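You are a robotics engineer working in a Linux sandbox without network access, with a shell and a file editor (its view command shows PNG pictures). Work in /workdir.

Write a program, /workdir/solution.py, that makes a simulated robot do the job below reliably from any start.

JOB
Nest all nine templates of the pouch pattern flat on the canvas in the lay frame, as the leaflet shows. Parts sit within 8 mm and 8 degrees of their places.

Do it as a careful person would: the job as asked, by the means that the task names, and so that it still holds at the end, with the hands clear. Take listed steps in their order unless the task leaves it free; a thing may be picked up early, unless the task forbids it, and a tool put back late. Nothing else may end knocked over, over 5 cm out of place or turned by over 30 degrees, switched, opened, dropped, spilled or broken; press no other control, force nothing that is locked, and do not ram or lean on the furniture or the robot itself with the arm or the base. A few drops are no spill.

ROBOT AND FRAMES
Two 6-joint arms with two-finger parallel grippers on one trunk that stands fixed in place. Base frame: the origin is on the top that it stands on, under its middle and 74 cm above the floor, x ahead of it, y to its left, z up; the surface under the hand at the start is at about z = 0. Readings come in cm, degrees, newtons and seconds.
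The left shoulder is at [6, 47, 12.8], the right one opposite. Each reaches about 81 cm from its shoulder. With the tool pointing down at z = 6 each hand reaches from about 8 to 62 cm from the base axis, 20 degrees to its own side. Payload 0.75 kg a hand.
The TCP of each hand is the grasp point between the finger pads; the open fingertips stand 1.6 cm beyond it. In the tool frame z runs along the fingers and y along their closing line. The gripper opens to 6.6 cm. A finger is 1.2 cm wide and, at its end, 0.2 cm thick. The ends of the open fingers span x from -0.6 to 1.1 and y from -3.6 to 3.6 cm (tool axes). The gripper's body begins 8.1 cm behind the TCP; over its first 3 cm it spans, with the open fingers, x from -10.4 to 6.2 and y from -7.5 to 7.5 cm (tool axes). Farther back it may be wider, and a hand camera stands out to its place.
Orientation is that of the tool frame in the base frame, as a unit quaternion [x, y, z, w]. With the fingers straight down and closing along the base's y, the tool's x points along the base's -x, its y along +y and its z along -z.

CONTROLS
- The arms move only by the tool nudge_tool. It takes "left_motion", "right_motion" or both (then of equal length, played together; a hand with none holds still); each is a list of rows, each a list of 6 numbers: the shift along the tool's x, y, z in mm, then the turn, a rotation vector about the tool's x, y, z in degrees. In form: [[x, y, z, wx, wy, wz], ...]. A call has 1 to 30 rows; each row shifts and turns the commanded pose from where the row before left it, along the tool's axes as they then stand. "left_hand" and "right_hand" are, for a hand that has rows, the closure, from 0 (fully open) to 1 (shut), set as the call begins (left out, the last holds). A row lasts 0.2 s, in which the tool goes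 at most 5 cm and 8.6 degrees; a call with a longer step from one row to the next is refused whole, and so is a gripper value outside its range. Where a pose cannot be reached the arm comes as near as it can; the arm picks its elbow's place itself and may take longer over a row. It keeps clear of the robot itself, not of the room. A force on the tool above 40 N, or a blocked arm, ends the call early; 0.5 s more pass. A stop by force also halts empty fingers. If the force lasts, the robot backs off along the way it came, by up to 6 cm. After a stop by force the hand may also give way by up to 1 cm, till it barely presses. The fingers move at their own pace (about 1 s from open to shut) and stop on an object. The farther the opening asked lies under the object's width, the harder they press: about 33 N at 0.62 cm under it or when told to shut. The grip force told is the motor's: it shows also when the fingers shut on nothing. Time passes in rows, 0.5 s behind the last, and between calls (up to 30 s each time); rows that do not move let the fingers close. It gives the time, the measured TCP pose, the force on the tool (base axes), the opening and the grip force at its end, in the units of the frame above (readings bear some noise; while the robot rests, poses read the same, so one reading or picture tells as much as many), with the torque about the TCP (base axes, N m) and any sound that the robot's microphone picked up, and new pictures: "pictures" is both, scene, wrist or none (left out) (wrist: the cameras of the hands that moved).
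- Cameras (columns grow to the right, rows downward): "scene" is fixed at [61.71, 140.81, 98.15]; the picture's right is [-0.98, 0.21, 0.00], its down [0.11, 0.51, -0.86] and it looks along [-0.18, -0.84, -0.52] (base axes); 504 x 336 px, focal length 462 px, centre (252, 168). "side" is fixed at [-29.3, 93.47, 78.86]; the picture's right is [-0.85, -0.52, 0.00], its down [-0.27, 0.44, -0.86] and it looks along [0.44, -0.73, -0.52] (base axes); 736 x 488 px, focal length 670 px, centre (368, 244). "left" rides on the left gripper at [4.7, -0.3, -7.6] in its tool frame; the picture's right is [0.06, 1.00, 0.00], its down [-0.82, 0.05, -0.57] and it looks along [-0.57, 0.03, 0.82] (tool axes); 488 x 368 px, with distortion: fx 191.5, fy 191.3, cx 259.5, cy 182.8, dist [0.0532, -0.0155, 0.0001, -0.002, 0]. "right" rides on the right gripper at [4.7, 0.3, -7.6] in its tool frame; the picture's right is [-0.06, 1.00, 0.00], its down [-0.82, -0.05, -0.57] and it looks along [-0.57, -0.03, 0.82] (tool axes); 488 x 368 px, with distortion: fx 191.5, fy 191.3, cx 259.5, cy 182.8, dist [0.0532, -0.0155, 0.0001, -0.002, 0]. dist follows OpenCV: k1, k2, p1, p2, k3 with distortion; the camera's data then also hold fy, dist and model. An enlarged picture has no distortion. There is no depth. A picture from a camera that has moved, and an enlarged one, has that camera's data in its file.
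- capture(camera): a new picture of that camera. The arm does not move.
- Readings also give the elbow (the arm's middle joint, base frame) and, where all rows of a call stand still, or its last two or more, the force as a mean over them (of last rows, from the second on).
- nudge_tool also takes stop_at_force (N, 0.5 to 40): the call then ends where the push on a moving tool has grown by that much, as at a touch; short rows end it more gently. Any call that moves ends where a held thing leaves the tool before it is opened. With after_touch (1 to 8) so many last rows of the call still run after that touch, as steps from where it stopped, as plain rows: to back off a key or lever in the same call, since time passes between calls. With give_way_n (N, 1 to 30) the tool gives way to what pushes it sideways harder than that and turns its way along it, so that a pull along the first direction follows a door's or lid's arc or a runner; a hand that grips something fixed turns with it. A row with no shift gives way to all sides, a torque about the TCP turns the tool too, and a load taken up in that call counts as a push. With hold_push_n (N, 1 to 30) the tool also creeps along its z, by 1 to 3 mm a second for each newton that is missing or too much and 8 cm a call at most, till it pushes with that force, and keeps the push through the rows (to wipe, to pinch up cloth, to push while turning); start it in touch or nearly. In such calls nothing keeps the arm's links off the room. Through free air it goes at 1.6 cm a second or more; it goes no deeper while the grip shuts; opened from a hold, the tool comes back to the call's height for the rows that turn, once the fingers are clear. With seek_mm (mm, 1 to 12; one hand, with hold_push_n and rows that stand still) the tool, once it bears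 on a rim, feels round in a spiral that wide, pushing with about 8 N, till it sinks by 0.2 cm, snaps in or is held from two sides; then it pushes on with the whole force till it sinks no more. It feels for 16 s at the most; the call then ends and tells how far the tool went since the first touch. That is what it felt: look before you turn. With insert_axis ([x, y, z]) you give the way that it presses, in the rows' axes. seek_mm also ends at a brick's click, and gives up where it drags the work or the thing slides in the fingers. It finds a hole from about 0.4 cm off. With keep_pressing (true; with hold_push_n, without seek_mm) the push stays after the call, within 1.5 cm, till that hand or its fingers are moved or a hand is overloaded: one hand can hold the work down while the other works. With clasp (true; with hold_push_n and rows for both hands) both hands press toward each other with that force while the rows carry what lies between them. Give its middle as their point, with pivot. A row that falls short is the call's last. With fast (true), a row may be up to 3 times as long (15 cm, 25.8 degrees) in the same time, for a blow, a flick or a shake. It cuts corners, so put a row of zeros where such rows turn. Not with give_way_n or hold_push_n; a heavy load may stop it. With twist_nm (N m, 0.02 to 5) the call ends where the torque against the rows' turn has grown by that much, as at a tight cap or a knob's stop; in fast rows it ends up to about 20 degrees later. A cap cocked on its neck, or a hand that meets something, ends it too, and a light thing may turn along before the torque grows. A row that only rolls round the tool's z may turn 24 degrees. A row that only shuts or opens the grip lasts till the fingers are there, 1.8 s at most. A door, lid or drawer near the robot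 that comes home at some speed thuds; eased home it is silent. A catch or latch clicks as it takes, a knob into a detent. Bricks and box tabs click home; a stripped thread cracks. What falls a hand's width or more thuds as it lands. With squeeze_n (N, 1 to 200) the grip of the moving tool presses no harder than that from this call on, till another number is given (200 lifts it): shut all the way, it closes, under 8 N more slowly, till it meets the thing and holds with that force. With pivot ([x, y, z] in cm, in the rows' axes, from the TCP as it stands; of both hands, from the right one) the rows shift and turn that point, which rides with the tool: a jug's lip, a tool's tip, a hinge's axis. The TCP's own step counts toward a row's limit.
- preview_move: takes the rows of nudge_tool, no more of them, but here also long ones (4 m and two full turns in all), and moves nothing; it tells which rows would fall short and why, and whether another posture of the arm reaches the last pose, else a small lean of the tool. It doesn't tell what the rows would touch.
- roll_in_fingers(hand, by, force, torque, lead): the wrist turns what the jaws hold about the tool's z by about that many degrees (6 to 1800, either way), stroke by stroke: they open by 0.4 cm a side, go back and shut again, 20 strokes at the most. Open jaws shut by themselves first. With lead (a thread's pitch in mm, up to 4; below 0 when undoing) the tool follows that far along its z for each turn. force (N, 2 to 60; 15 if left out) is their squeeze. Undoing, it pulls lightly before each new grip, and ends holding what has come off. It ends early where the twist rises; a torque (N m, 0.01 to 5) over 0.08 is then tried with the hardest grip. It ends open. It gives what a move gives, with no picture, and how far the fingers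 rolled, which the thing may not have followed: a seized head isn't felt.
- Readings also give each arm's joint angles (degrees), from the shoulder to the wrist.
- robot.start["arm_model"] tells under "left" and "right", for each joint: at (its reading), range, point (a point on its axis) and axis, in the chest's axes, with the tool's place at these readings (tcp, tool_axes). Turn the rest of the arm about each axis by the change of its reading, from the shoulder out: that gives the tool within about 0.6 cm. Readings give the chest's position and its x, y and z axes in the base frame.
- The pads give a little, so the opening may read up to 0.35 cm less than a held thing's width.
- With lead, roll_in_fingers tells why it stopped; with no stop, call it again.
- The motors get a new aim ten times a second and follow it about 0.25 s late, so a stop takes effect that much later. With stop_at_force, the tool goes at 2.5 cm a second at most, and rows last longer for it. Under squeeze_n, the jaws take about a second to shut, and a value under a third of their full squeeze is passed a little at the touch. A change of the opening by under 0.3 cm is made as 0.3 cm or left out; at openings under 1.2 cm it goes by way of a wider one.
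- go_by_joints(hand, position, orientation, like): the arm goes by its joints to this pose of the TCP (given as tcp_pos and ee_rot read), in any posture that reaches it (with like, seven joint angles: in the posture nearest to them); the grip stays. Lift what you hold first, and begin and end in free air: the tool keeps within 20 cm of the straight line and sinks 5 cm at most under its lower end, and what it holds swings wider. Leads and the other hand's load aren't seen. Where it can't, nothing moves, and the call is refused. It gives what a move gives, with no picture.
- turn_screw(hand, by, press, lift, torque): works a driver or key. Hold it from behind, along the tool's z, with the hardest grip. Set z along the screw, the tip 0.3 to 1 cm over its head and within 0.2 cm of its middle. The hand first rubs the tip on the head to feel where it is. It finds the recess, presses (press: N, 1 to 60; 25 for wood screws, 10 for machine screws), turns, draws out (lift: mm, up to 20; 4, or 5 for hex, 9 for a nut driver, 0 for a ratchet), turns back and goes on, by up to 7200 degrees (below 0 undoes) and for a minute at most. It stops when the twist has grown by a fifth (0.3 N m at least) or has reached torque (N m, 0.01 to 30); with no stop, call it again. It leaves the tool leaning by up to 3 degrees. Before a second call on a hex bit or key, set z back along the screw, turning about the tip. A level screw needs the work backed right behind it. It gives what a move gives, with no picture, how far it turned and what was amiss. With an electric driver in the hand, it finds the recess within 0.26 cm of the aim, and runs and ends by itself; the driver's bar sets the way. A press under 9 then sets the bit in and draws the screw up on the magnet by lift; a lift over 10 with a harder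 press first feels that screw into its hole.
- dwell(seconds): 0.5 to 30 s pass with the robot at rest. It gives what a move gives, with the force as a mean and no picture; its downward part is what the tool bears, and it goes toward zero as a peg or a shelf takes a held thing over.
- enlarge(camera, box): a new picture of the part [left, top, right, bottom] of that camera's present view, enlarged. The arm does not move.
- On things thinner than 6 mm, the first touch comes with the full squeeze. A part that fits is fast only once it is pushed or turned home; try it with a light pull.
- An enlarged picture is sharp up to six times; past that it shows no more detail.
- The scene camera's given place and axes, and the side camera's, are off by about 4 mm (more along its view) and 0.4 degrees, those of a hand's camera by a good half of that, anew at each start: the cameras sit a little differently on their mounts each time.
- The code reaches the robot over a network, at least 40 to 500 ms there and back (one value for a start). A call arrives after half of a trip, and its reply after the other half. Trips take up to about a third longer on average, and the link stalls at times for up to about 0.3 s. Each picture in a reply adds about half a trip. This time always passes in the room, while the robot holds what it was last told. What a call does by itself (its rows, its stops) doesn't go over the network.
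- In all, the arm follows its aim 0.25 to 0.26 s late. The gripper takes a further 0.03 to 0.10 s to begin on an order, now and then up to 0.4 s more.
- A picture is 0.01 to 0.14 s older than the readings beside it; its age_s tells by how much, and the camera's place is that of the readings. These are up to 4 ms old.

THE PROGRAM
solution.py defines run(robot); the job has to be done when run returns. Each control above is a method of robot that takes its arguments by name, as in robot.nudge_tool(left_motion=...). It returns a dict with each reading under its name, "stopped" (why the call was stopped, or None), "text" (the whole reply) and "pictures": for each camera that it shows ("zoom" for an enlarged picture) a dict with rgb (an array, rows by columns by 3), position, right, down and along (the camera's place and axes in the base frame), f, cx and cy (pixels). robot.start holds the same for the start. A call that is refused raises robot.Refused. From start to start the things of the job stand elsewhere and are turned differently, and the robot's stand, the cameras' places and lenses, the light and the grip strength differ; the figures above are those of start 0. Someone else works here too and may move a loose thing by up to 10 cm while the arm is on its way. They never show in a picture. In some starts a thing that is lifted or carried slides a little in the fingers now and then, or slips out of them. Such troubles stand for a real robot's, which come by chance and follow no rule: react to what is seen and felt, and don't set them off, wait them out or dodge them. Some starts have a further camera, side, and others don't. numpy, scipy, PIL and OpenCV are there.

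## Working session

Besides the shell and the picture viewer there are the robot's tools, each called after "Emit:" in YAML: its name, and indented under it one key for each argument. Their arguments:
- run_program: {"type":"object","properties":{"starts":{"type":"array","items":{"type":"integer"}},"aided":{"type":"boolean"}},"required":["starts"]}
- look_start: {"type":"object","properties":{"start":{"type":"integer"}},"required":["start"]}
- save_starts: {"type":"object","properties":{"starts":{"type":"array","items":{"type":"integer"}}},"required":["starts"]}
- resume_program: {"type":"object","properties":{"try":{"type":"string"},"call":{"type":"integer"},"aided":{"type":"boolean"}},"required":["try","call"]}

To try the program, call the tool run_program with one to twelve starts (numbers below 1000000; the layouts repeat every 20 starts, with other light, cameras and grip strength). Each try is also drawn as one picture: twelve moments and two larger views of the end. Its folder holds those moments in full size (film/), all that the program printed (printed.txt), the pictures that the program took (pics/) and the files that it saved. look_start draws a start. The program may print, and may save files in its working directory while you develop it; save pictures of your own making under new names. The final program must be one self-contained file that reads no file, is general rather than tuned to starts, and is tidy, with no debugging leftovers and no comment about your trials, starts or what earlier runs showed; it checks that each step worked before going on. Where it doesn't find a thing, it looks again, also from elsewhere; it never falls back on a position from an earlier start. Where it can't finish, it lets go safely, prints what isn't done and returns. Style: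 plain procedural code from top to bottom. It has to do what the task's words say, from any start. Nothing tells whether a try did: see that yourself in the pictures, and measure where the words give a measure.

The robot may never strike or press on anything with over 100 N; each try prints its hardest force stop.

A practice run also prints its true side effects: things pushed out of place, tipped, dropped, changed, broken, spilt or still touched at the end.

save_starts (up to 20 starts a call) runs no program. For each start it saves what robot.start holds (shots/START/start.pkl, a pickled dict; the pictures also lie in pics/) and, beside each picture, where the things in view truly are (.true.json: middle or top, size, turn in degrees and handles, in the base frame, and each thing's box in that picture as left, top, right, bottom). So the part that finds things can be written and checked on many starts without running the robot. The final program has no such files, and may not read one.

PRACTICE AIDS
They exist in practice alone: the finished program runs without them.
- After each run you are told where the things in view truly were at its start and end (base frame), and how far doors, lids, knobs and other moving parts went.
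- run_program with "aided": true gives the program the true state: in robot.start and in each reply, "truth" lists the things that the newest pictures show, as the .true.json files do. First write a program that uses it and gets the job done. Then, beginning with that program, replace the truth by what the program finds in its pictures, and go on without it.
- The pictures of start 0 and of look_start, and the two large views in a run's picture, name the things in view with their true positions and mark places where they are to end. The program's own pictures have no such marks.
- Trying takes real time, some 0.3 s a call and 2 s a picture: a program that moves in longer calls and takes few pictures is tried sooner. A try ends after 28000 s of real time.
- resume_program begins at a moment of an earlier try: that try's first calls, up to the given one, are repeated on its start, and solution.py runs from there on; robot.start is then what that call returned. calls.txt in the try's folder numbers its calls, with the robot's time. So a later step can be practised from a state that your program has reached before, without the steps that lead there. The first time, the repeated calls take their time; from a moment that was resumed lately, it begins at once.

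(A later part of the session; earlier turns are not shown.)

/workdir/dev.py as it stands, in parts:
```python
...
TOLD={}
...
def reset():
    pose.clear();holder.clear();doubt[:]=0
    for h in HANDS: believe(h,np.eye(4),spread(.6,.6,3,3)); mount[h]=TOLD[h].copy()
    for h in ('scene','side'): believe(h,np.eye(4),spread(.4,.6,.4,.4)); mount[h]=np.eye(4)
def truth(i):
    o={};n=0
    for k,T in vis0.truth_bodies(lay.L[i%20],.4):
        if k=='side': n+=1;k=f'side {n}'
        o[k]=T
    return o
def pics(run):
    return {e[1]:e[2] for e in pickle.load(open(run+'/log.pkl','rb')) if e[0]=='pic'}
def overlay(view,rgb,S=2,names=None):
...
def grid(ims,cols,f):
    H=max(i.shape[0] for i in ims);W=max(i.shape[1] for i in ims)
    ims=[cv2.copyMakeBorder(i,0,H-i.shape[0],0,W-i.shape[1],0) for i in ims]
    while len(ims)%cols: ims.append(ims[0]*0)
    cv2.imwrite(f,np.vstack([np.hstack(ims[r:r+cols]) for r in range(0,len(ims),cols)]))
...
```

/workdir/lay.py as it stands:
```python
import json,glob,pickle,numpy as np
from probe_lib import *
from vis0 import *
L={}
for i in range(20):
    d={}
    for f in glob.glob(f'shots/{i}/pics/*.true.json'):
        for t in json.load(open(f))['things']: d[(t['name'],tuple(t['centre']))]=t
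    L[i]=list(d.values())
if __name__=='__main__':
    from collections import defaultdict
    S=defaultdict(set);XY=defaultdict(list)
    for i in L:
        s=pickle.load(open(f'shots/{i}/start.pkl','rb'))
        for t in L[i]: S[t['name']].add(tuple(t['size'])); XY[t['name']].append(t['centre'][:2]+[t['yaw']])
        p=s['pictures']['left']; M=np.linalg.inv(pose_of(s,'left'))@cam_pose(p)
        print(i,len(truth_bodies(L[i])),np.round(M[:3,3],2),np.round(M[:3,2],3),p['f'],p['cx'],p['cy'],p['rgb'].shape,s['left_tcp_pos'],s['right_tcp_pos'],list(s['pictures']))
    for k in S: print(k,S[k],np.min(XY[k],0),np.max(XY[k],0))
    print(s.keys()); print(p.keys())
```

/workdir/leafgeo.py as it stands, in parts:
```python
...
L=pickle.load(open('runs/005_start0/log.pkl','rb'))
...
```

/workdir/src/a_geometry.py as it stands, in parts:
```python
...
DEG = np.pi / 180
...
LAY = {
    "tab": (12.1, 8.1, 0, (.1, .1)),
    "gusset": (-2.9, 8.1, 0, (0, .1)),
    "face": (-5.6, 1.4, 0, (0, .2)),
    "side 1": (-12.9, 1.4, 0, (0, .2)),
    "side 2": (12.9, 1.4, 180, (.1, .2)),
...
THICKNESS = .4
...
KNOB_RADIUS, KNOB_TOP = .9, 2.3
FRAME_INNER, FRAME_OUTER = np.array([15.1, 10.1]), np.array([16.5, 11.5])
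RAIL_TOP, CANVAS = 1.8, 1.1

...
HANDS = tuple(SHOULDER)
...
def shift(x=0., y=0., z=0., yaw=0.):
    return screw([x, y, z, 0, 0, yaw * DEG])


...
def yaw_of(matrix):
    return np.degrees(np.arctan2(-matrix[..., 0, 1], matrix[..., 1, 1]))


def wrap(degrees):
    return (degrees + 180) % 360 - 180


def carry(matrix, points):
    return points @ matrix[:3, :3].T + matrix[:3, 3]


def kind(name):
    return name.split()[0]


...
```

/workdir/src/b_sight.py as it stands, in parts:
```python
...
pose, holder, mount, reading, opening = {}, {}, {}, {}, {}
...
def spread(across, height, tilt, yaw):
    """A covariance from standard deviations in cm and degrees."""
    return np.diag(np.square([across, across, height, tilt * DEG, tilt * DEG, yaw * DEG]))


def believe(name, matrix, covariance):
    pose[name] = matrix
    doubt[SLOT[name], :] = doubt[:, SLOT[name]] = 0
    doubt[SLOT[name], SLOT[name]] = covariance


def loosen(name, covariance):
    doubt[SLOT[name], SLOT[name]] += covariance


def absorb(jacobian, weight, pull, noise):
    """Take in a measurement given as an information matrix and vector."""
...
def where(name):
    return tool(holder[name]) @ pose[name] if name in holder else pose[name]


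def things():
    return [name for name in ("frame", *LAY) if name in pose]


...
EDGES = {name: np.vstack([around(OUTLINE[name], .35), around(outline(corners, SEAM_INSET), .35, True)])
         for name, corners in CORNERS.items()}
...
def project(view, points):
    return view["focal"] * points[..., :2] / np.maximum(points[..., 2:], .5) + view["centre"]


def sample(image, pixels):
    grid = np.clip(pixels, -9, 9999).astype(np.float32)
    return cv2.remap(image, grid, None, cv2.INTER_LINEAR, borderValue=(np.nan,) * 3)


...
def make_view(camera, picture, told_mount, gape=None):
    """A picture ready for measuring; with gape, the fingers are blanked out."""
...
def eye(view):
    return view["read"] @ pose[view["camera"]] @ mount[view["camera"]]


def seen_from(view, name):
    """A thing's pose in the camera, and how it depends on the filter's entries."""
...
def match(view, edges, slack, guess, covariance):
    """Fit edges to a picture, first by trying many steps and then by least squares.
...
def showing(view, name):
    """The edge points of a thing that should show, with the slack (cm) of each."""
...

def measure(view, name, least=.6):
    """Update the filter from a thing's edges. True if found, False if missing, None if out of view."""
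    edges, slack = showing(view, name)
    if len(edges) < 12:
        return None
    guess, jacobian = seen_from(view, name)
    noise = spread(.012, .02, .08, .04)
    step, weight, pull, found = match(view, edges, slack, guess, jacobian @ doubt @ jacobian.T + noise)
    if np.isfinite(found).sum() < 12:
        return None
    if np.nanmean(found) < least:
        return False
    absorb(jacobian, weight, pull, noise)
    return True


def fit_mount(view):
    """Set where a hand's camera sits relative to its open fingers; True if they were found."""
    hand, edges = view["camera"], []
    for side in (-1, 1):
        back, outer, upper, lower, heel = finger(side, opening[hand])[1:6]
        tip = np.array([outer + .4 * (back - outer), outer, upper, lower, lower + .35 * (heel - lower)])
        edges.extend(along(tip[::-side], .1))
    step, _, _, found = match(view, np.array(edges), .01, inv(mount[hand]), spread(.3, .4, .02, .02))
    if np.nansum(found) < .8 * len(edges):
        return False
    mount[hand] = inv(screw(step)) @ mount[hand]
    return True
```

View /workdir/start0/pics/000_side.png

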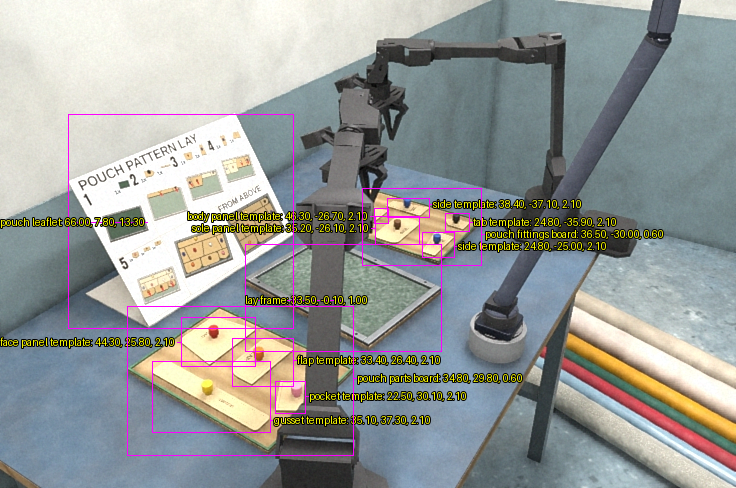

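View /workdir/start0/pics/000_scene.png

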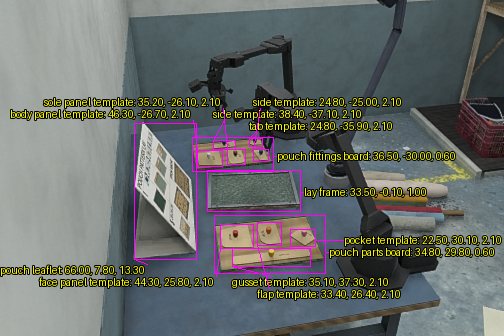

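```bash
cd /workdir; ls runs/007_start1 runs/007_start1/pics | head -50; ls runs/003_start0; cat > t12.py <<'E'
exec(open('dev.py').read())
P=pics('runs/007_start1')
for k,p in P.items(): print(k,p['rgb'].shape,p['f'],p['cx'],p['cy'])
grid([P[k]['rgb'][:,:,::-1] for k in ('scene','left_b0','left_b1','right_b0','right_b1','left_fr','right_fr','leaf')],3,'tmp/m.png')
E
python t12.py
```

```text
runs/007_start1:
calls.txt
film
film.png
log.pkl
pics
printed.txt
solution.py
z_leaf.png
z_left_b0.png
z_left_b1.png
z_left_fing.png
z_left_fr.png
z_left_frf.png
z_right_b0.png
z_right_b1.png
z_right_fing.png
z_right_fr.png
z_right_frf.png
z_scene.png

runs/007_start1/pics:
000_left.json
000_left.png
000_right.json
000_right.png
000_scene.json
000_scene.png
000_side.json
000_side.png
004_scene.json
004_scene.png
005_zoom.json
005_zoom.png
006_zoom.json
006_zoom.png
008_zoom.json
008_zoom.png
010_zoom.json
010_zoom.png
011_left.json
011_left.png
014_zoom.json
014_zoom.png
015_zoom.json
015_zoom.png
017_zoom.json
017_zoom.png
019_zoom.json
019_zoom.png
calls.txt
film
film.png
pics
printed.txt
solution.py
z_l1.png
z_l2.png
z_l3.png
z_leaf.png
z_leaf_a.png
z_leaf_b.png
z_leaf_c.png
z_leaf_d.png
z_r1.png
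scene (336, 504, 3) 319.4 252.0 168.0
left_b0 (372, 488, 3) 320.0 242.1 296.3
left_fing (372, 488, 3) 555.6 255.9 266.9
left_b1 (372, 488, 3) 320.0 242.1 296.3
left_fr (372, 488, 3) 240.8 242.0 222.5
left_frf (368, 488, 3) 191.5 259.5 182.8
right_b0 (372, 488, 3) 320.0 242.1 296.3
right_fing (372, 488, 3) 555.6 255.9 266.9
right_b1 (372, 488, 3) 320.0 242.1 296.3
right_fr (372, 488, 3) 240.8 242.0 222.5
right_frf (368, 488, 3) 191.5 259.5 182.8
leaf (372, 488, 3) 320.0 242.1 296.3
```

View /workdir/tmp/m.png

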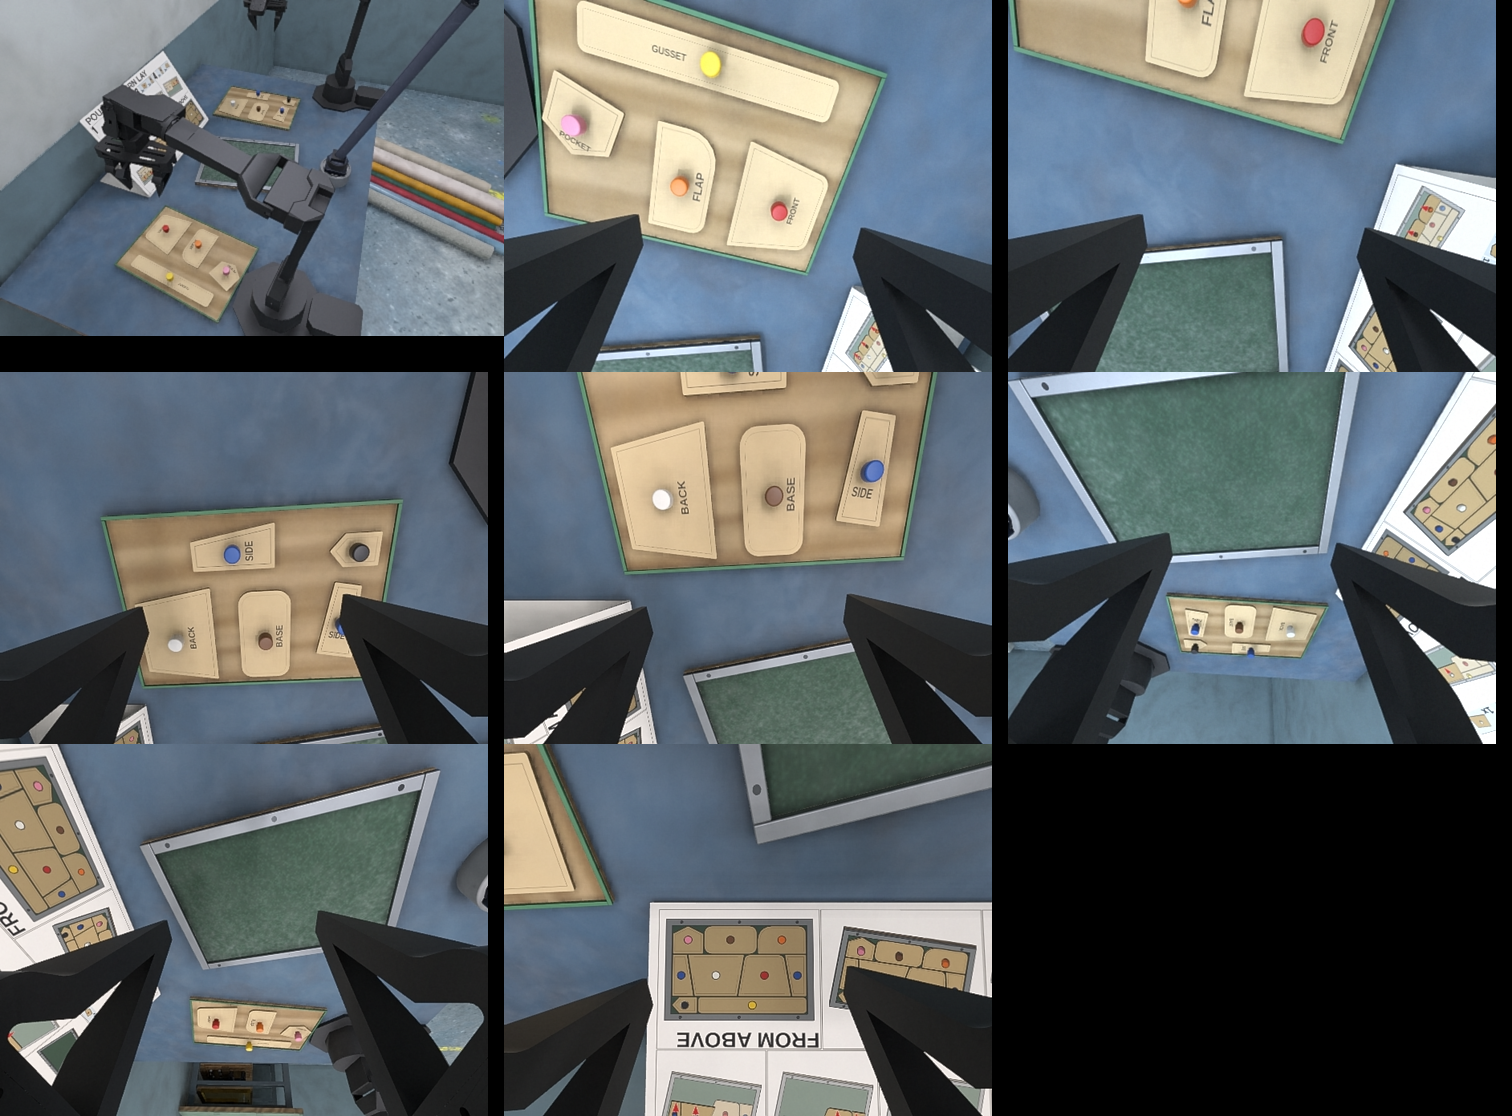

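```bash
cd /workdir; cat > t13.py <<'E'
exec(open('dev.py').read())
for i in range(20):
    d={t['name']:t for t in lay.L[i]}
    print(i,*[f"{k[:12]} {d[k]['centre'][:2]} {d[k]['yaw']}" for k in ('lay frame','pouch leaflet','pouch parts board','pouch fittings board') if k in d])
print(lay.L[0][0]); print([t for t in lay.L[0] if t['name'] in('lay frame','pouch leaflet','tab template')])
E
python t13.py; cat leafgeo.py; cat runs/009_start211/printed.txt | tail -30; cat runs/009_start211/calls.txt | head
```

```text
0 lay frame [33.5, -0.1] -8.0 pouch leafle [66.0, 7.8] -93.0 pouch parts  [34.8, 29.8] -93.0 pouch fittin [36.5, -30.0] -91.0
1 lay frame [28.2, 4.4] -169.0 pouch leafle [62.2, 7.1] -91.0 pouch parts  [32.4, 42.8] -98.0 pouch fittin [36.2, -28.3] -89.0
2 lay frame [38.0, 7.7] -91.0 pouch leafle [61.3, 4.3] -90.0 pouch parts  [39.4, 42.4] -89.0 pouch fittin [32.7, -25.2] -85.0
3 lay frame [28.2, 9.5] 165.0 pouch leafle [61.4, 10.7] -89.0 pouch parts  [33.0, 42.6] -96.0 pouch fittin [39.4, -29.6] -86.0
4 lay frame [32.9, -1.0] 175.0 pouch leafle [66.2, 7.4] -91.0 pouch parts  [35.5, 37.1] -97.0 pouch fittin [34.7, -33.3] -89.0
5 lay frame [34.3, 3.2] 170.0 pouch leafle [66.5, -3.6] -93.0 pouch parts  [34.7, 33.7] -78.0 pouch fittin [35.6, -31.1] -74.0
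6 lay frame [35.2, 7.3] -89.0 pouch leafle [61.5, 3.2] -91.0 pouch parts  [33.3, 39.5] -92.0 pouch fittin [27.3, -25.5] -103.0
7 lay frame [35.0, 7.1] 86.0 pouch leafle [67.0, 6.6] -89.0 pouch parts  [36.2, 41.0] -99.0 pouch fittin [41.4, -28.3] -89.0
8 lay frame [39.7, -5.5] -86.0 pouch parts  [32.6, 29.8] -86.0 pouch fittin [38.2, -38.3] -93.0
9 lay frame [38.3, 1.2] 89.0 pouch leafle [64.3, 15.4] -90.0 pouch parts  [34.9, 31.7] -87.0 pouch fittin [36.8, -30.4] -99.0
10 lay frame [42.3, 1.7] -95.0 pouch parts  [35.5, 37.9] -97.0 pouch fittin [36.2, -30.0] -86.0
11 lay frame [28.0, 3.9] -14.0 pouch parts  [34.4, 41.0] -88.0 pouch fittin [28.2, -26.7] -97.0
12 lay frame [29.2, 6.9] 111.0 pouch leafle [61.1, 3.6] -88.0 pouch parts  [32.4, 42.8] -99.0 pouch fittin [31.0, -29.0] -86.0
13 lay frame [35.5, 1.9] 38.0 pouch leafle [67.7, 5.1] -90.0 pouch parts  [34.2, 37.0] -91.0 pouch fittin [43.9, -34.6] -97.0
14 lay frame [32.3, -2.2] -174.0 pouch leafle [65.3, -4.2] -90.0 pouch parts  [34.6, 31.2] -75.0 pouch fittin [37.5, -33.5] -88.0
15 lay frame [35.3, -3.6] -105.0 pouch leafle [66.0, -5.6] -88.0 pouch parts  [43.5, 34.1] -76.0 pouch fittin [37.7, -35.8] -90.0
16 lay frame [28.5, 6.8] 150.0 pouch leafle [60.6, 8.4] -90.0 pouch parts  [38.4, 43.3] -86.0 pouch fittin [32.8, -28.8] -84.0
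17 lay frame [37.7, 7.2] -87.0 pouch leafle [61.8, 6.3] -90.0 pouch parts  [33.3, 44.7] -102.0 pouch fittin [30.7, -28.1] -100.0
18 lay frame [33.8, 3.6] -147.0 pouch leafle [67.8, 3.5] -90.0 pouch parts  [34.4, 37.1] -95.0 pouch fittin [37.2, -31.7] -81.0
19 lay frame [26.2, 8.5] 10.0 pouch leafle [60.8, 4.7] -92.0 pouch parts  [34.0, 40.8] -94.0 pouch fittin [28.9, -29.0] -99.0
{'name': 'lay frame', 'centre': [33.5, -0.1, 1.0], 'size': [33.0, 23.0, 1.9], 'yaw': -8.0, 'tilt': 0, 'foot_top_z': [0.0, 1.9], 'box': [133, -16, 370, 221]}
[{'name': 'lay frame', 'centre': [33.5, -0.1, 1.0], 'size': [33.0, 23.0, 1.9], 'yaw': -8.0, 'tilt': 0, 'foot_top_z': [0.0, 1.9], 'box': [133, -16, 370, 221]}, {'name': 'tab template', 'centre': [24.8, -35.9, 2.1], 'size': [5.5, 3.6, 2.7], 'yaw': -1.0, 'tilt': 0, 'foot_top_z': [0.7, 3.4]}, {'name': 'pouch leaflet', 'centre': [66.0, 7.8, 13.3], 'size': [42.0, 19.3, 26.5], 'yaw': -93.0, 'tilt': 0, 'foot_top_z': [0.0, 26.5], 'box': [167, 231, 403, 381]}]
import pickle,numpy as np,cv2
L=pickle.load(open('runs/005_start0/log.pkl','rb'))
P={e[1]:e[2] for e in L if e[0]=='pic'}
L3=pickle.load(open('runs/004_start0/log.pkl','rb'))
P4={e[1]:e[2] for e in L3 if e[0]=='pic'}
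K=lambda p:np.array([[p['f'],0,p['cx']-.5],[0,p['f'],p['cy']-.5],[0,0,1]])
S=40
def fitH(p,c):
    W=np.float32([[16.5,-11.5],[-16.5,-11.5],[-16.5,11.5],[16.5,11.5]])
    H=cv2.getPerspectiveTransform(W,np.float32(c))
    g=cv2.cvtColor(p['rgb'],cv2.COLOR_RGB2GRAY).astype(np.float32)
    for it in range(3):
        lines=[]
        for k in range(4):
            a,b=W[k],W[(k+1)%4]; d=(b-a)/np.linalg.norm(b-a); n=np.array([-d[1],d[0]])
            if n@(a+b)<0:n=-n
            pts=[]
            for t in np.linspace(.05,.95,60):
                s=np.linspace(-.5,.5,41); X=a+(b-a)*t+s[:,None]*n
                u=cv2.perspectiveTransform(X[None].astype(np.float32),H)[0]
                v=cv2.remap(g,u[None,:,0],u[None,:,1],cv2.INTER_CUBIC)[0]
                if v[-1]<150 or v[0]<50: continue
                m=(v[-1]+v[0])/2; i=np.where(v<m)[0].max()
                if i>39: continue
                f=(m-v[i])/(v[i+1]-v[i]); pts.append(u[i]*(1-f)+u[i+1]*f)
            vx,vy,x0,y0=cv2.fitLine(np.float32(pts),cv2.DIST_HUBER,0,.01,.01).ravel()
            lines.append(np.cross([x0,y0,1],[x0+vx,y0+vy,1]))
        c=[np.cross(lines[k-1],lines[k]) for k in range(4)]; c=[x[:2]/x[2] for x in c]
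        H=cv2.getPerspectiveTransform(W,np.float32(c))
    return H
H=fitH(P['leaf1'],[[36,3],[446,18],[441,305],[22,292]])
A=np.array([[1/S,0,-17.5],[0,-1/S,12.5],[0,0,1]])
size=(35*S,25*S)
H4=fitH(P4['a1'],[[143,89],[405,93],[407,283],[124,283]])
out=cv2.warpPerspective(P4['a1']['rgb'],H4@A,size,flags=cv2.WARP_INVERSE_MAP|cv2.INTER_CUBIC)
cv2.imwrite('tmp/leaf_lo.png',out[:,:,::-1])
for n in ['leaf20','leaf21','leaf22','leaf23']:
    Hn=K(P[n])@np.linalg.inv(K(P['leaf1']))@H@A
    w=cv2.warpPerspective(P[n]['rgb'],Hn,size,flags=cv2.WARP_INVERSE_MAP|cv2.INTER_CUBIC)
    m=cv2.warpPerspective(np.ones(P[n]['rgb'].shape[:2],np.uint8),Hn,size,flags=cv2.WARP_INVERSE_MAP|cv2.INTER_NEAREST)>0
    m=cv2.erode(m.astype(np.uint8),np.ones((9,9)))>0
    dark=cv2.dilate(cv2.morphologyEx((w.max(2)<50).astype(np.uint8),cv2.MORPH_OPEN,np.ones((81,81))),np.ones((25,25)))>0
    m&=~dark; m[600:,:260]=False
    out[m]=w[m]
cv2.imwrite('tmp/leaf_hi.png',out[:,:,::-1])
1 1.8 s go_by_joints
2 3.3 s go_by_joints
3 8.6 s nudge_tool
4 10.1 s nudge_tool
5 11.3 s nudge_tool
6 12.7 s nudge_tool
7 13.9 s nudge_tool
8 15.3 s nudge_tool
9 16.6 s nudge_tool
10 18.0 s nudge_tool
```

```bash
cd /workdir; cat > t14.py <<'E'
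exec(open('dev.py').read())
acc=[]
X,Y=np.meshgrid(np.arange(-19,19,.05),-np.arange(-14,14,.05)); G=np.stack([X,Y,X*0],-1)
for r in sorted(glob.glob('runs/007_*')):
    i=int(r.split('start')[1]); P=pics(r); reset(); TR=truth(i)
    for n,T in TR.items(): believe(n,T,spread(.05,.01,.03,.3))
    for h in HANDS:
        opening[h]=6.6; assert fit_mount(make_view(h,P[h+'_b1'],TOLD[h]))
        v=make_view(h,P[h+'_fr'],TOLD[h],6.6)
        if measure(v,'frame'):
            im=sample(v['rgb'],project(v,carry(seen_from(v,'frame')[0],G))); acc.append(im/np.nanmedian(im[200:360,200:560])*70)
m=np.nanmedian(acc,0); print(len(acc))
grid([np.clip(np.nan_to_num(m),0,255).astype(np.uint8)[:,:,::-1],cv2.resize(cv2.imread('tmp/leaf_hi.png'),None,fx=.54,fy=.54,interpolation=cv2.INTER_AREA)],2,'tmp/m.png')
E
python t14.py 2>/dev/null
```

```text
24
```

View /workdir/tmp/m.png

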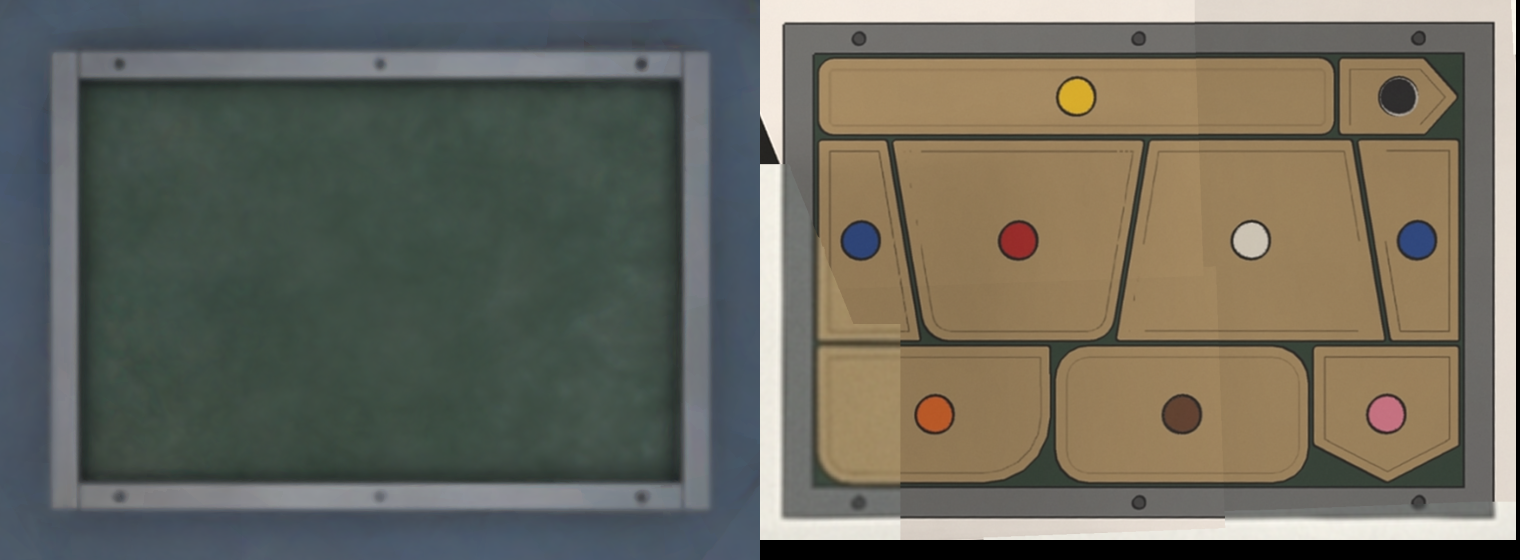

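```bash
cd /workdir; python - <<'E'
s=open('src/b_sight.py').read()
old=s[s.index('def measure(view, name'):s.index('def fit_mount')]
new='''def fit(view, name, hint=0):
    """The share of a thing's edges found, and the measurement; None if it is out of view.

    The hint is information on the pose that narrows the search and no more.
    """
    edges, slack = showing(view, name)
    if len(edges) < 12:
        return None
    guess, jacobian = seen_from(view, name)
    noise = spread(.012, .02, .08, .04)
    search = inv(inv(jacobian @ doubt @ jacobian.T + noise) + hint)
    _, weight, pull, found = match(view, edges, slack, guess, search)
    if np.isfinite(found).sum() < 12:
        return None
    return np.nanmean(found), (jacobian, weight, pull, noise)


def measure(view, name, least=.6):
    """Update the filter from a thing's edges. True if found, False if missing, None if out of view."""
    result = fit(view, name)
    if result is None:
        return None
    if result[0] >= least:
        absorb(*result[1])
    return result[0] >= least


'''
s=s.replace(old,new)
open('src/b_sight.py','w').write(s)
E
cat > src/c_find.py <<'E'


# -------------------------------------------------------------- finding things

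CELL = .25
PLATE_COLOUR = (211, 186, 149)
KNOB_COLOUR = {"tab": (91, 92, 96), "gusset": (243, 214, 92), "face": (200, 78, 77), "side": (82, 109, 179),
               "body": (222, 224, 222), "pocket": (248, 166, 192), "sole": (133, 104, 90), "flap": (243, 150, 99)}


def overhead(view, centre, cells):
    """Log colours of a level square round a point, redrawn as seen from above."""
    steps = np.arange(-cells, cells + 1) * CELL
    ground = np.stack(np.broadcast_arrays(steps[:, None], steps, 0), -1) + centre
    points = carry(inv(eye(view)), ground)
    image = np.log(sample(view["rgb"], project(view, points)) + 10)
    image[points[..., 2] < .25 * norm(points, axis=-1)] = np.nan
    return ground, image


def knob_spots(view, name):
    """The likeliest places for a template's knob, by its colour among plate colour."""
    ground, image = overhead(view, (38, 0, BOARD + THICKNESS + KNOB_TOP), 260)
    image = cv2.GaussianBlur(image, (5, 5), 1) - np.log(np.add(PLATE_COLOUR, 10, dtype=np.float32))
    light = image.mean(2)
    woody = np.nan_to_num(norm(image - light[..., None], axis=2), nan=9) < .12
    if not woody.any():
        return []
    share = cv2.blur(woody.astype(np.float32), (17, 17))
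    surround = cv2.blur(np.where(woody[..., None], image, 0), (17, 17)) / (share[..., None] + 1e-6)
    miss = image - surround - np.log(np.add(KNOB_COLOUR[kind(name)], 10) / np.add(PLATE_COLOUR, 10))
    miss = np.nan_to_num(norm(miss - .6 * miss.mean(2, keepdims=True), axis=2), nan=9) + np.maximum(.55 - share, 0)
    peaks = (miss == cv2.erode(miss, np.ones((15, 15)))) & (miss < .4)
    return ground[peaks][np.argsort(miss[peaks])[:5]] - (0, 0, KNOB_TOP)


def likely_poses(view, name, centre, reach):
    """Level poses within reach of a point where a thing's outline meets edges, with their scores."""
    edges = EDGES[kind(name)]
    edges = edges[edges[:, 6] == 0][::2]
    radius, cells = norm(edges[:, :2], axis=1).max(), int(reach / CELL)
    margin = int(radius / CELL) + 2
    ground, image = overhead(view, centre, cells + margin)
    slopes = np.nan_to_num(np.stack(np.gradient(cv2.GaussianBlur(image.mean(2), (3, 3), .7)), -1))
    slopes /= norm(slopes, axis=2, keepdims=True) + .03
    windows = np.lib.stride_tricks.sliding_window_view(slopes, (2 * cells + 1,) * 2, (0, 1))
    best = []
    for yaw in np.arange(0, 180 if name == "frame" else 360, 25 / radius):
        turn = shift(yaw=yaw)
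        i, j = np.rint(carry(turn, edges[:, :3]) / CELL).astype(int).T[:2] + margin
        score = np.tensordot(carry(turn, np.cross((0, 0, 1), edges[:, 3:6]))[:, :2], windows[i, j]) / len(edges)
        i, j = np.unravel_index(score.argmax(), score.shape)
        best.append((score.max(), shift(*ground[i + margin, j + margin], yaw)))
    scores = np.array([score for score, _ in best])
    return [best[i] for i in np.flatnonzero(scores >= np.max([np.roll(scores, k) for k in range(-4, 5)], 0))]


def discover(view, name, rough):
    """Search a picture for a thing and enter it in the filter; with rough, it may lie anyhow."""
    if name == "frame":
        guesses = likely_poses(view, name, (35, 2, RAIL_TOP), 20)
        prior = spread(3, .02, .05, 15)
    else:
        known = [where(other)[:2, 3] for other in things() if other != "frame"]
        spots = [spot for spot in knob_spots(view, name) if all(norm(spot[:2] - at) > 2.5 for at in known)]
        guesses = [guess for spot in spots for guess in likely_poses(view, name, spot, 1.25)]
        prior = spread(3, .7, 6, 15) if rough else spread(3, .05, .1, 15)
    results = []
    for _, guess in sorted(guesses, key=lambda guess: -guess[0])[:4]:
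        believe(name, guess, prior)
        sight = inv(seen_from(view, name)[0])[:3, 3]
        across = np.c_[np.eye(2), -sight[:2] / sight[2], np.zeros((2, 3))]
        result = fit(view, name, across.T @ across / .3 ** 2 + np.diag([0, 0, 0, 0, 0, (3 * DEG) ** -2]))
        if result and in_view(view, name) > .6:
            results.append((*result, guess))
    pose.pop(name, None)
    share, measurement, guess = max(results, key=lambda result: result[0], default=(0, None, None))
    if share > .8:
        believe(name, guess, prior)
        absorb(*measurement)
    return name in pose


def in_view(view, name):
    """The share of a thing's outline that should show."""
    return np.sum(showing(view, name)[0][:, 6] == 0) / np.sum(EDGES[kind(name)][:, 6] == 0)
E
sed -i 's/^RAIL_TOP, CANVAS = 1.8, 1.1/RAIL_TOP, CANVAS, BOARD = 1.8, 1.1, .7/' src/a_geometry.py
sed -i 's/\[ab\]_/[abc]_/' dev.py
cat > t15.py <<'E'
exec(open('dev.py').read())
def err(n,TR):
    c=[k for k in TR if kind(k)==kind(n)]; k=min(c,key=lambda k:norm(TR[k][:2,3]-pose[n][:2,3]))
    d=norm(TR[k][:2,3]-pose[n][:2,3]); a=wrap(yaw_of(pose[n])-yaw_of(TR[k]))
    if kind(n) in('frame','gusset','sole'): a=wrap(2*a)/2
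    return d,a
rough=len(sys.argv)>1
for r in sorted(glob.glob('runs/007_*')):
    i=int(r.split('start')[1]); P=pics(r); reset(); TR=truth(i); t0=time.time(); out=[]
    for h in HANDS:
        opening[h]=6.6; assert fit_mount(make_view(h,P[h+'_b1'],TOLD[h]))
        for nm in ('_b0','_b1','_fr'):
            loosen(h,spread(.15,.15,.5,.5))
            v=make_view(h,P[h+nm],TOLD[h],6.6); res=''
            for n in things():
                if measure(v,n) is False: res+=n[:2]+'-'
            for n in (['frame'] if nm=='_fr' else LAY):
                if n not in pose and discover(v,n,rough): res+=n[:2]+'+'
            out.append(res or '.')
    E={n:err(n,TR) for n in things()}
    print(i,round(time.time()-t0,1),*out,'| missing',[n for n in TR if n not in pose],'bad',{n:np.round(e,1) for n,e in E.items() if e[0]>2.5 or abs(e[1])>6})
E
python t15.py
```

```text
1 5.9 gu+fa+po+fl+ . fr+ ta+si+bo+so+ si+ . | missing [] bad {}
10 5.7 gu+fa+fl+ po+ fr+ ta+si+bo+so+ si+ . | missing [] bad {}
12 5.8 gu+fa+po+fl+ . fr+ ta+si+bo+so+ si+ . | missing [] bad {}
13 5.8 gu+fa+fl+ po+ fr+ ta+si+si+bo+so+ . . | missing [] bad {}
15 5.7 gu+po+fl+ fa+ fr+ ta+si+si+bo+so+ . . | missing [] bad {}
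16 5.9 gu+fa+po+fl+ . fr+ ta+si+bo+so+ si+ . | missing [] bad {}
18 5.6 gu+fa+so+fl+ po+ fr+ ta+si+bo+ si+ . | missing [] bad {'sole': array([ 59.8, -14.5])}
19 9.0 gu+fa+po+fl+ . . si+bo+so+ ta+si+ fr+ | missing [] bad {'tab': array([  9.1, -82.4])}
2 8.6 gu+fa+po+fl+ . . si+bo+so+ si+ fr+ | missing ['tab'] bad {}
3 5.8 gu+fa+po+fl+ . fr+ ta+si+si+so+ bo+ . | missing [] bad {}
5 5.5 gu+fa+po+fl+ . fr+ ta+si+bo+so+ si+ . | missing [] bad {}
8 5.6 gu+fa+fl+ po+ fr+ ta+si+si+bo+so+ . . | missing [] bad {}
```

```bash
cd /workdir; ls src; cat > t16.py <<'E'
exec(open('dev.py').read())
ims=[]
for i,h,nms in ((18,'left',['_b0']),(19,'right',['_b0','_b1']),(2,'right',['_b0','_b1'])):
    P=pics(f'runs/007_start{i}'); reset(); TR=truth(i)
    opening[h]=6.6; assert fit_mount(make_view(h,P[h+'_b1'],TOLD[h]))
    for nm in nms:
        loosen(h,spread(.15,.15,.5,.5))
        v=make_view(h,P[h+nm],TOLD[h],6.6)
        for n in things(): measure(v,n)
        for n in LAY:
            if n not in pose: discover(v,n,False)
        im=overlay(v,P[h+nm]['rgb'],1)
        for s in knob_spots(v,'sole' if i==18 else 'tab'):
            cv2.circle(im,tuple(np.int32(project(v,carry(inv(eye(v)),s+(0,0,2.3))))),6,(255,255,0),1)
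        ims.append(im)
grid(ims,3,'tmp/m.png')
E
python t16.py
```

```text
a_geometry.py
b_sight.py
c_find.py
```

View /workdir/tmp/m.png

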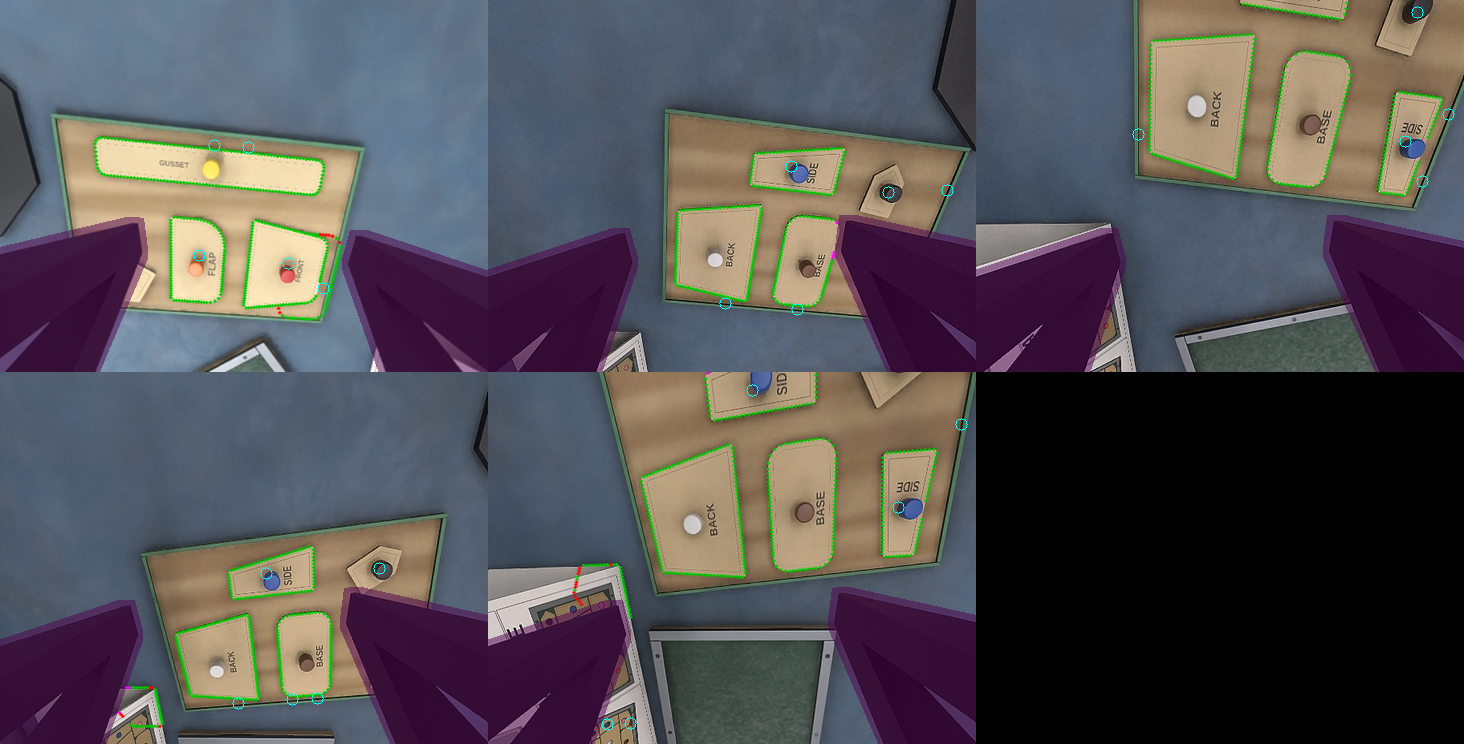

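```bash
cd /workdir; cat > t17.py <<'E'
exec(open('dev.py').read())
for i,h,nms in ((19,'right',['_b0']),(2,'right',['_b0'])):
    P=pics(f'runs/007_start{i}'); reset(); TR=truth(i)
    opening[h]=6.6; assert fit_mount(make_view(h,P[h+'_b1'],TOLD[h]))
    v=make_view(h,P[h+'_b0'],TOLD[h],6.6)
    print(TR['tab'][:3,3],yaw_of(TR['tab']))
    for s in knob_spots(v,'tab'):
        for sc,g in sorted(likely_poses(v,'tab',s,1.25),key=lambda g:-g[0])[:2]:
            believe('tab',g,spread(3,.05,.1,15))
            sight = inv(seen_from(v, 'tab')[0])[:3, 3]
            across = np.c_[np.eye(2), -sight[:2] / sight[2], np.zeros((2, 3))]
            r=fit(v,'tab',across.T @ across / .3 ** 2 + np.diag([0, 0, 0, 0, 0, (3 * DEG) ** -2]))
            print(s,round(sc,2),g[:2,3],round(yaw_of(g)),r and round(r[0],2),round(in_view(v,'tab'),2))
E
python t17.py
```

```text
[ 19.69 -33.43   1.1 ] -106.0
[ 21.   -32.25   1.1 ] 0.44 [ 20.5  -31.75] -107 1.0 0.86
[ 21.   -32.25   1.1 ] 0.22 [ 20.5  -31.25] 71 0.57 0.81
[ 31.25 -35.25   1.1 ] 0.57 [ 32.25 -34.5 ] 166 0.6 1.0
[ 31.25 -35.25   1.1 ] 0.5 [ 32.5 -34.5] 0 0.63 1.0
[ 15.  -32.    1.1] 0.44 [ 15.75 -33.25] 134 0.61 0.88
[ 15.  -32.    1.1] 0.44 [ 16.25 -33.25] 0 0.72 1.0
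[ 38.75 -19.75   1.1 ] 0.47 [ 38.5 -21. ] -12 0.54 0.86
[ 38.75 -19.75   1.1 ] 0.45 [ 37.75 -20.75] 79 0.54 0.91
[ 29.25 -18.     1.1 ] 0.48 [ 29.75 -19.25] 166 0.69 0.84
[ 29.25 -18.     1.1 ] 0.48 [ 29.25 -19.  ] 16 0.44 0.84
[ 23.68 -32.42   1.1 ] -145.0
[ 22.75 -32.     1.1 ] 0.47 [ 21.75 -31.75] -146 1.0 0.72
[ 22.75 -32.     1.1 ] 0.36 [ 22.5 -31.5] 8 0.46 0.93
[ 34.5  -32.25   1.1 ] 0.52 [ 35.75 -31.  ] -178 0.63 0.95
[ 34.5  -32.25   1.1 ] 0.45 [ 35.25 -31.  ] 8 0.71 0.95
[ 38.5 -15.5   1.1] 0.48 [ 37.75 -16.75] -83 0.6 1.0
[ 38.5 -15.5   1.1] 0.48 [ 38.75 -16.25] 8 0.56 0.84
[ 51.25 -12.5    1.1 ] 0.49 [ 52.25 -13.75] -139 0.72 0.84
[ 51.25 -12.5    1.1 ] 0.49 [ 51.75 -13.5 ] -99 0.69 0.84
[ 29.   -15.75   1.1 ] 0.52 [ 29.  -16.5] 16 0.56 0.84
[ 29.   -15.75   1.1 ] 0.49 [ 28. -17.] -91 0.58 1.0
```

```bash
cd /workdir; python - <<'E'
s=open('src/c_find.py').read()
s=s.replace('''def knob_spots(view, name):
    """The likeliest places for a template's knob, by its colour among plate colour."""
    ground, image = overhead(view, (38, 0, BOARD + THICKNESS + KNOB_TOP), 260)
    image = cv2.GaussianBlur(image, (5, 5), 1) - np.log(np.add(PLATE_COLOUR, 10, dtype=np.float32))
    light = image.mean(2)
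    woody = np.nan_to_num(norm(image - light[..., None], axis=2), nan=9) < .12
    if not woody.any():
        return []
    share = cv2.blur(woody.astype(np.float32), (17, 17))
    surround = cv2.blur(np.where(woody[..., None], image, 0), (17, 17)) / (share[..., None] + 1e-6)
    miss = image - surround - np.log(np.add(KNOB_COLOUR[kind(name)], 10) / np.add(PLATE_COLOUR, 10))
    miss = np.nan_to_num(norm(miss - .6 * miss.mean(2, keepdims=True), axis=2), nan=9) + np.maximum(.55 - share, 0)
    peaks = (miss == cv2.erode(miss, np.ones((15, 15)))) & (miss < .4)
    return ground[peaks][np.argsort(miss[peaks])[:5]] - (0, 0, KNOB_TOP)
''','''def mismatch(difference, leniency):
    """The size of a difference of log colours, with a share of its brightness left out."""
    return np.nan_to_num(norm(difference - leniency * difference.mean(-1, keepdims=True), axis=-1), nan=9)


def knob_spots(view, name):
    """The likeliest places for a template, by its knob's colour amid plate colour."""
    ground, image = overhead(view, (38, 0, BOARD + THICKNESS + KNOB_TOP), 260)
    image = cv2.GaussianBlur(image, (5, 5), 1)
    woody = mismatch(image - logs(PLATE_COLOUR), 1) < .14
    share = cv2.blur(woody.astype(np.float32), (17, 17))
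    surround = cv2.blur(np.where(woody[..., None], image, 0), (17, 17)) / (share[..., None] + 1e-6)
    miss = mismatch(image - surround - logs(KNOB_COLOUR[kind(name)]) + logs(PLATE_COLOUR), .6)
    miss += np.maximum(.55 - share, 0)
    peaks = (miss == cv2.erode(miss, np.ones((15, 15)))) & (miss < .4)
    return ground[peaks][np.argsort(miss[peaks])[:5]] - (0, 0, KNOB_TOP)


def colours_agree(view, name):
    """Whether plate colour and the right knob colour show where a template is thought to be."""
    placed, edges = seen_from(view, name)[0], showing(view, name)[0]
    plate = edges[:, :3] * (1, 1, 0) + .8 * np.cross((0, 0, 1), edges[:, 3:6])
    top = np.array([(x, y, KNOB_TOP) for x in (-.3, 0, .3) for y in (-.3, 0, .3)])
    plate, top = (logs(sample(view["rgb"], project(view, carry(placed, points))[None])[0]) for points in (plate, top))
    woody = mismatch(plate - logs(PLATE_COLOUR), 1) < .2
    if not woody.any() or woody.mean() < .75:
        return False
    ratio = np.median(top, 0) - np.median(plate[woody], 0) + logs(PLATE_COLOUR)
    misses = mismatch(ratio - logs([KNOB_COLOUR[kind(name)], PLATE_COLOUR, *KNOB_COLOUR.values()]), .6)
    return misses[0] < min(.4, misses.min() + .03)
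''')
s=s.replace('''    image = np.log(sample(view["rgb"], project(view, points)) + 10)''','''    image = logs(sample(view["rgb"], project(view, points)))''')
s=s.replace('''def overhead(view''','''def logs(colours):
    return np.log(np.add(colours, 10, dtype=np.float32))


def overhead(view''')
s=s.replace('''    """Level poses within reach of a point where a thing's outline meets edges, with their scores."""''','''    """The level poses within reach of a point where a thing's outline best meets edges."""''')
s=s.replace('''    best = []
    for yaw''','''    scores, poses = [], []
    for yaw''')
s=s.replace('''        best.append((score.max(), shift(*ground[i + margin, j + margin], yaw)))
    scores = np.array([score for score, _ in best])
    return [best[i] for i in np.flatnonzero(scores >= np.max([np.roll(scores, k) for k in range(-4, 5)], 0))]
''','''        scores.append(score.max())
        poses.append(shift(*ground[i + margin, j + margin], yaw))
    peaks = np.where(scores >= np.max([np.roll(scores, k) for k in range(-3, 4)], 0), scores, 0)
    return [poses[i] for i in np.argsort(-peaks)[:3] if peaks[i] > .1]
''')
s=s.replace('''    for _, guess in sorted(guesses, key=lambda guess: -guess[0])[:4]:
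        believe(name, guess, prior)
        sight''','''    for guess in guesses:
        believe(name, guess, prior)
        if in_view(view, name) < .6 or not (name == "frame" or colours_agree(view, name)):
            continue
        sight''')
s=s.replace('''        if result and in_view(view, name) > .6:
''','''        if result:
''')
open('src/c_find.py','w').write(s)
E
python t15.py; python t15.py rough
```

```text
1 5.4 gu+fa+po+fl+ . fr+ ta+si+bo+so+ si+ . | missing [] bad {}
10 5.0 gu+fa+fl+ po+ fr+ ta+si+bo+so+ si+ . | missing [] bad {}
12 5.3 gu+fa+po+fl+ . fr+ ta+si+bo+so+ si+ . | missing [] bad {}
13 5.4 gu+fa+fl+ po+ fr+ ta+si+si+bo+so+ . . | missing [] bad {}
15 5.4 gu+po+fl+ fa+ fr+ ta+si+si+bo+so+ . . | missing [] bad {}
16 5.6 gu+fa+fl+ po+ fr+ ta+si+bo+so+ si+ . | missing [] bad {}
18 5.5 gu+fa+fl+ po+ fr+ ta+si+bo+so+ si+ . | missing [] bad {}
19 7.3 gu+fa+po+fl+ . . ta+si+bo+so+ si+ fr+ | missing [] bad {}
2 7.5 gu+fa+po+fl+ . . ta+si+bo+so+ si+ fr+ | missing [] bad {}
3 5.5 gu+fa+po+fl+ . fr+ ta+si+si+so+ bo+ . | missing [] bad {}
5 5.8 fa+po+ fl+ fr+ ta+si+bo+so+ si+ . | missing ['gusset'] bad {}
8 5.4 gu+fa+fl+ po+ fr+ ta+si+si+bo+so+ . . | missing [] bad {}
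1 5.6 gu+fa+po+fl+ . fr+ ta+si+bo+so+ si+ . | missing [] bad {}
10 5.6 gu+fa+fl+ po+ fr+ ta+si+bo+so+ si+ . | missing [] bad {}
12 5.2 gu+fa+po+fl+ . fr+ ta+si+bo+so+ si+ . | missing [] bad {}
13 5.4 gu+fa+fl+ po+ fr+ ta+si+si+bo+so+ . . | missing [] bad {}
15 5.5 gu+po+fl+ fa+ fr+ ta+si+si+bo+so+ . . | missing [] bad {}
16 5.4 gu+fa+fl+ po+ fr+ ta+si+bo+so+ si+ . | missing [] bad {}
18 5.2 gu+fa+fl+ po+ fr+ ta+si+bo+so+ si+ . | missing [] bad {}
19 7.3 gu+fa+po+fl+ . . ta+si+bo+so+ si+ fr+ | missing [] bad {}
2 7.6 gu+fa+po+fl+ . . ta+si+bo+so+ si+ fr+ | missing [] bad {}
3 5.1 gu+fa+po+fl+ . fr+ ta+si+si+so+ bo+ . | missing [] bad {}
5 5.4 fa+bo+fl+ . fr+ ta+si+so+ si+ . | missing ['gusset', 'pocket'] bad {'body': array([ 54.7, 176.4])}
8 5.4 gu+fa+fl+ po+ fr+ ta+si+si+bo+so+ . . | missing [] bad {}
```

```bash
cd /workdir; cat > t18.py <<'E'
exec(open('dev.py').read())
C=pickle.load(open('tmp/col.pkl','rb'))
for k in KNOB_COLOUR:
    E=[(a,b) for n,a,b in C if n==k and np.isfinite(a).all() and np.isfinite(b).all()]
    E.sort(key=lambda e:e[1].sum())
    print(k,len(E),*[f'{np.int32(E[i][0])}/{np.int32(E[i][1])}' for i in (0,len(E)//2,-4,-2,-1)])
P=pics('runs/007_start5'); grid([P[k]['rgb'][:,:,::-1] for k in ('left_b0','right_b0')],2,'tmp/m.png')
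E
python t18.py
```

```text
tab 16 [57 55 58]/[174 151 121] [89 92 99]/[180 165 136] [ 98  96 101]/[217 191 154] [113 115 124]/[227 206 170] [123 116 115]/[245 216 166]
gusset 20 [209 173  63]/[194 165 128] [248 214  85]/[226 198 157] [254 239  99]/[245 226 186] [253 253 156]/[254 246 201] [254 254 148]/[254 252 212]
face 32 [159  62  66]/[180 163 138] [204  78  76]/[222 194 154] [237  92  89]/[254 232 183] [234 108 114]/[252 238 202] [251 109 103]/[254 252 207]
side 42 [ 66  92 159]/[160 142 117] [ 78 108 185]/[192 173 142] [ 96 131 213]/[221 201 166] [104 136 210]/[237 214 166] [ 96 134 218]/[237 215 173]
body 34 [194 197 204]/[170 153 126] [232 227 230]/[209 182 147] [254 252 247]/[240 214 168] [252 247 246]/[235 214 178] [254 254 254]/[254 241 190]
pocket 22 [203 134 168]/[179 162 137] [249 171 192]/[223 191 151] [254 206 230]/[251 229 183] [254 232 249]/[251 238 194] [254 238 253]/[253 251 213]
sole 35 [123  95  84]/[185 161 128] [139 115 102]/[204 183 143] [154 121 106]/[239 217 180] [177 134 109]/[254 230 182] [181 143 120]/[254 234 183]
flap 34 [212 127  84]/[192 163 126] [254 150  92]/[223 194 153] [254 187 134]/[252 237 202] [254 208 158]/[254 249 204] [253 199 135]/[254 254 219]
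```

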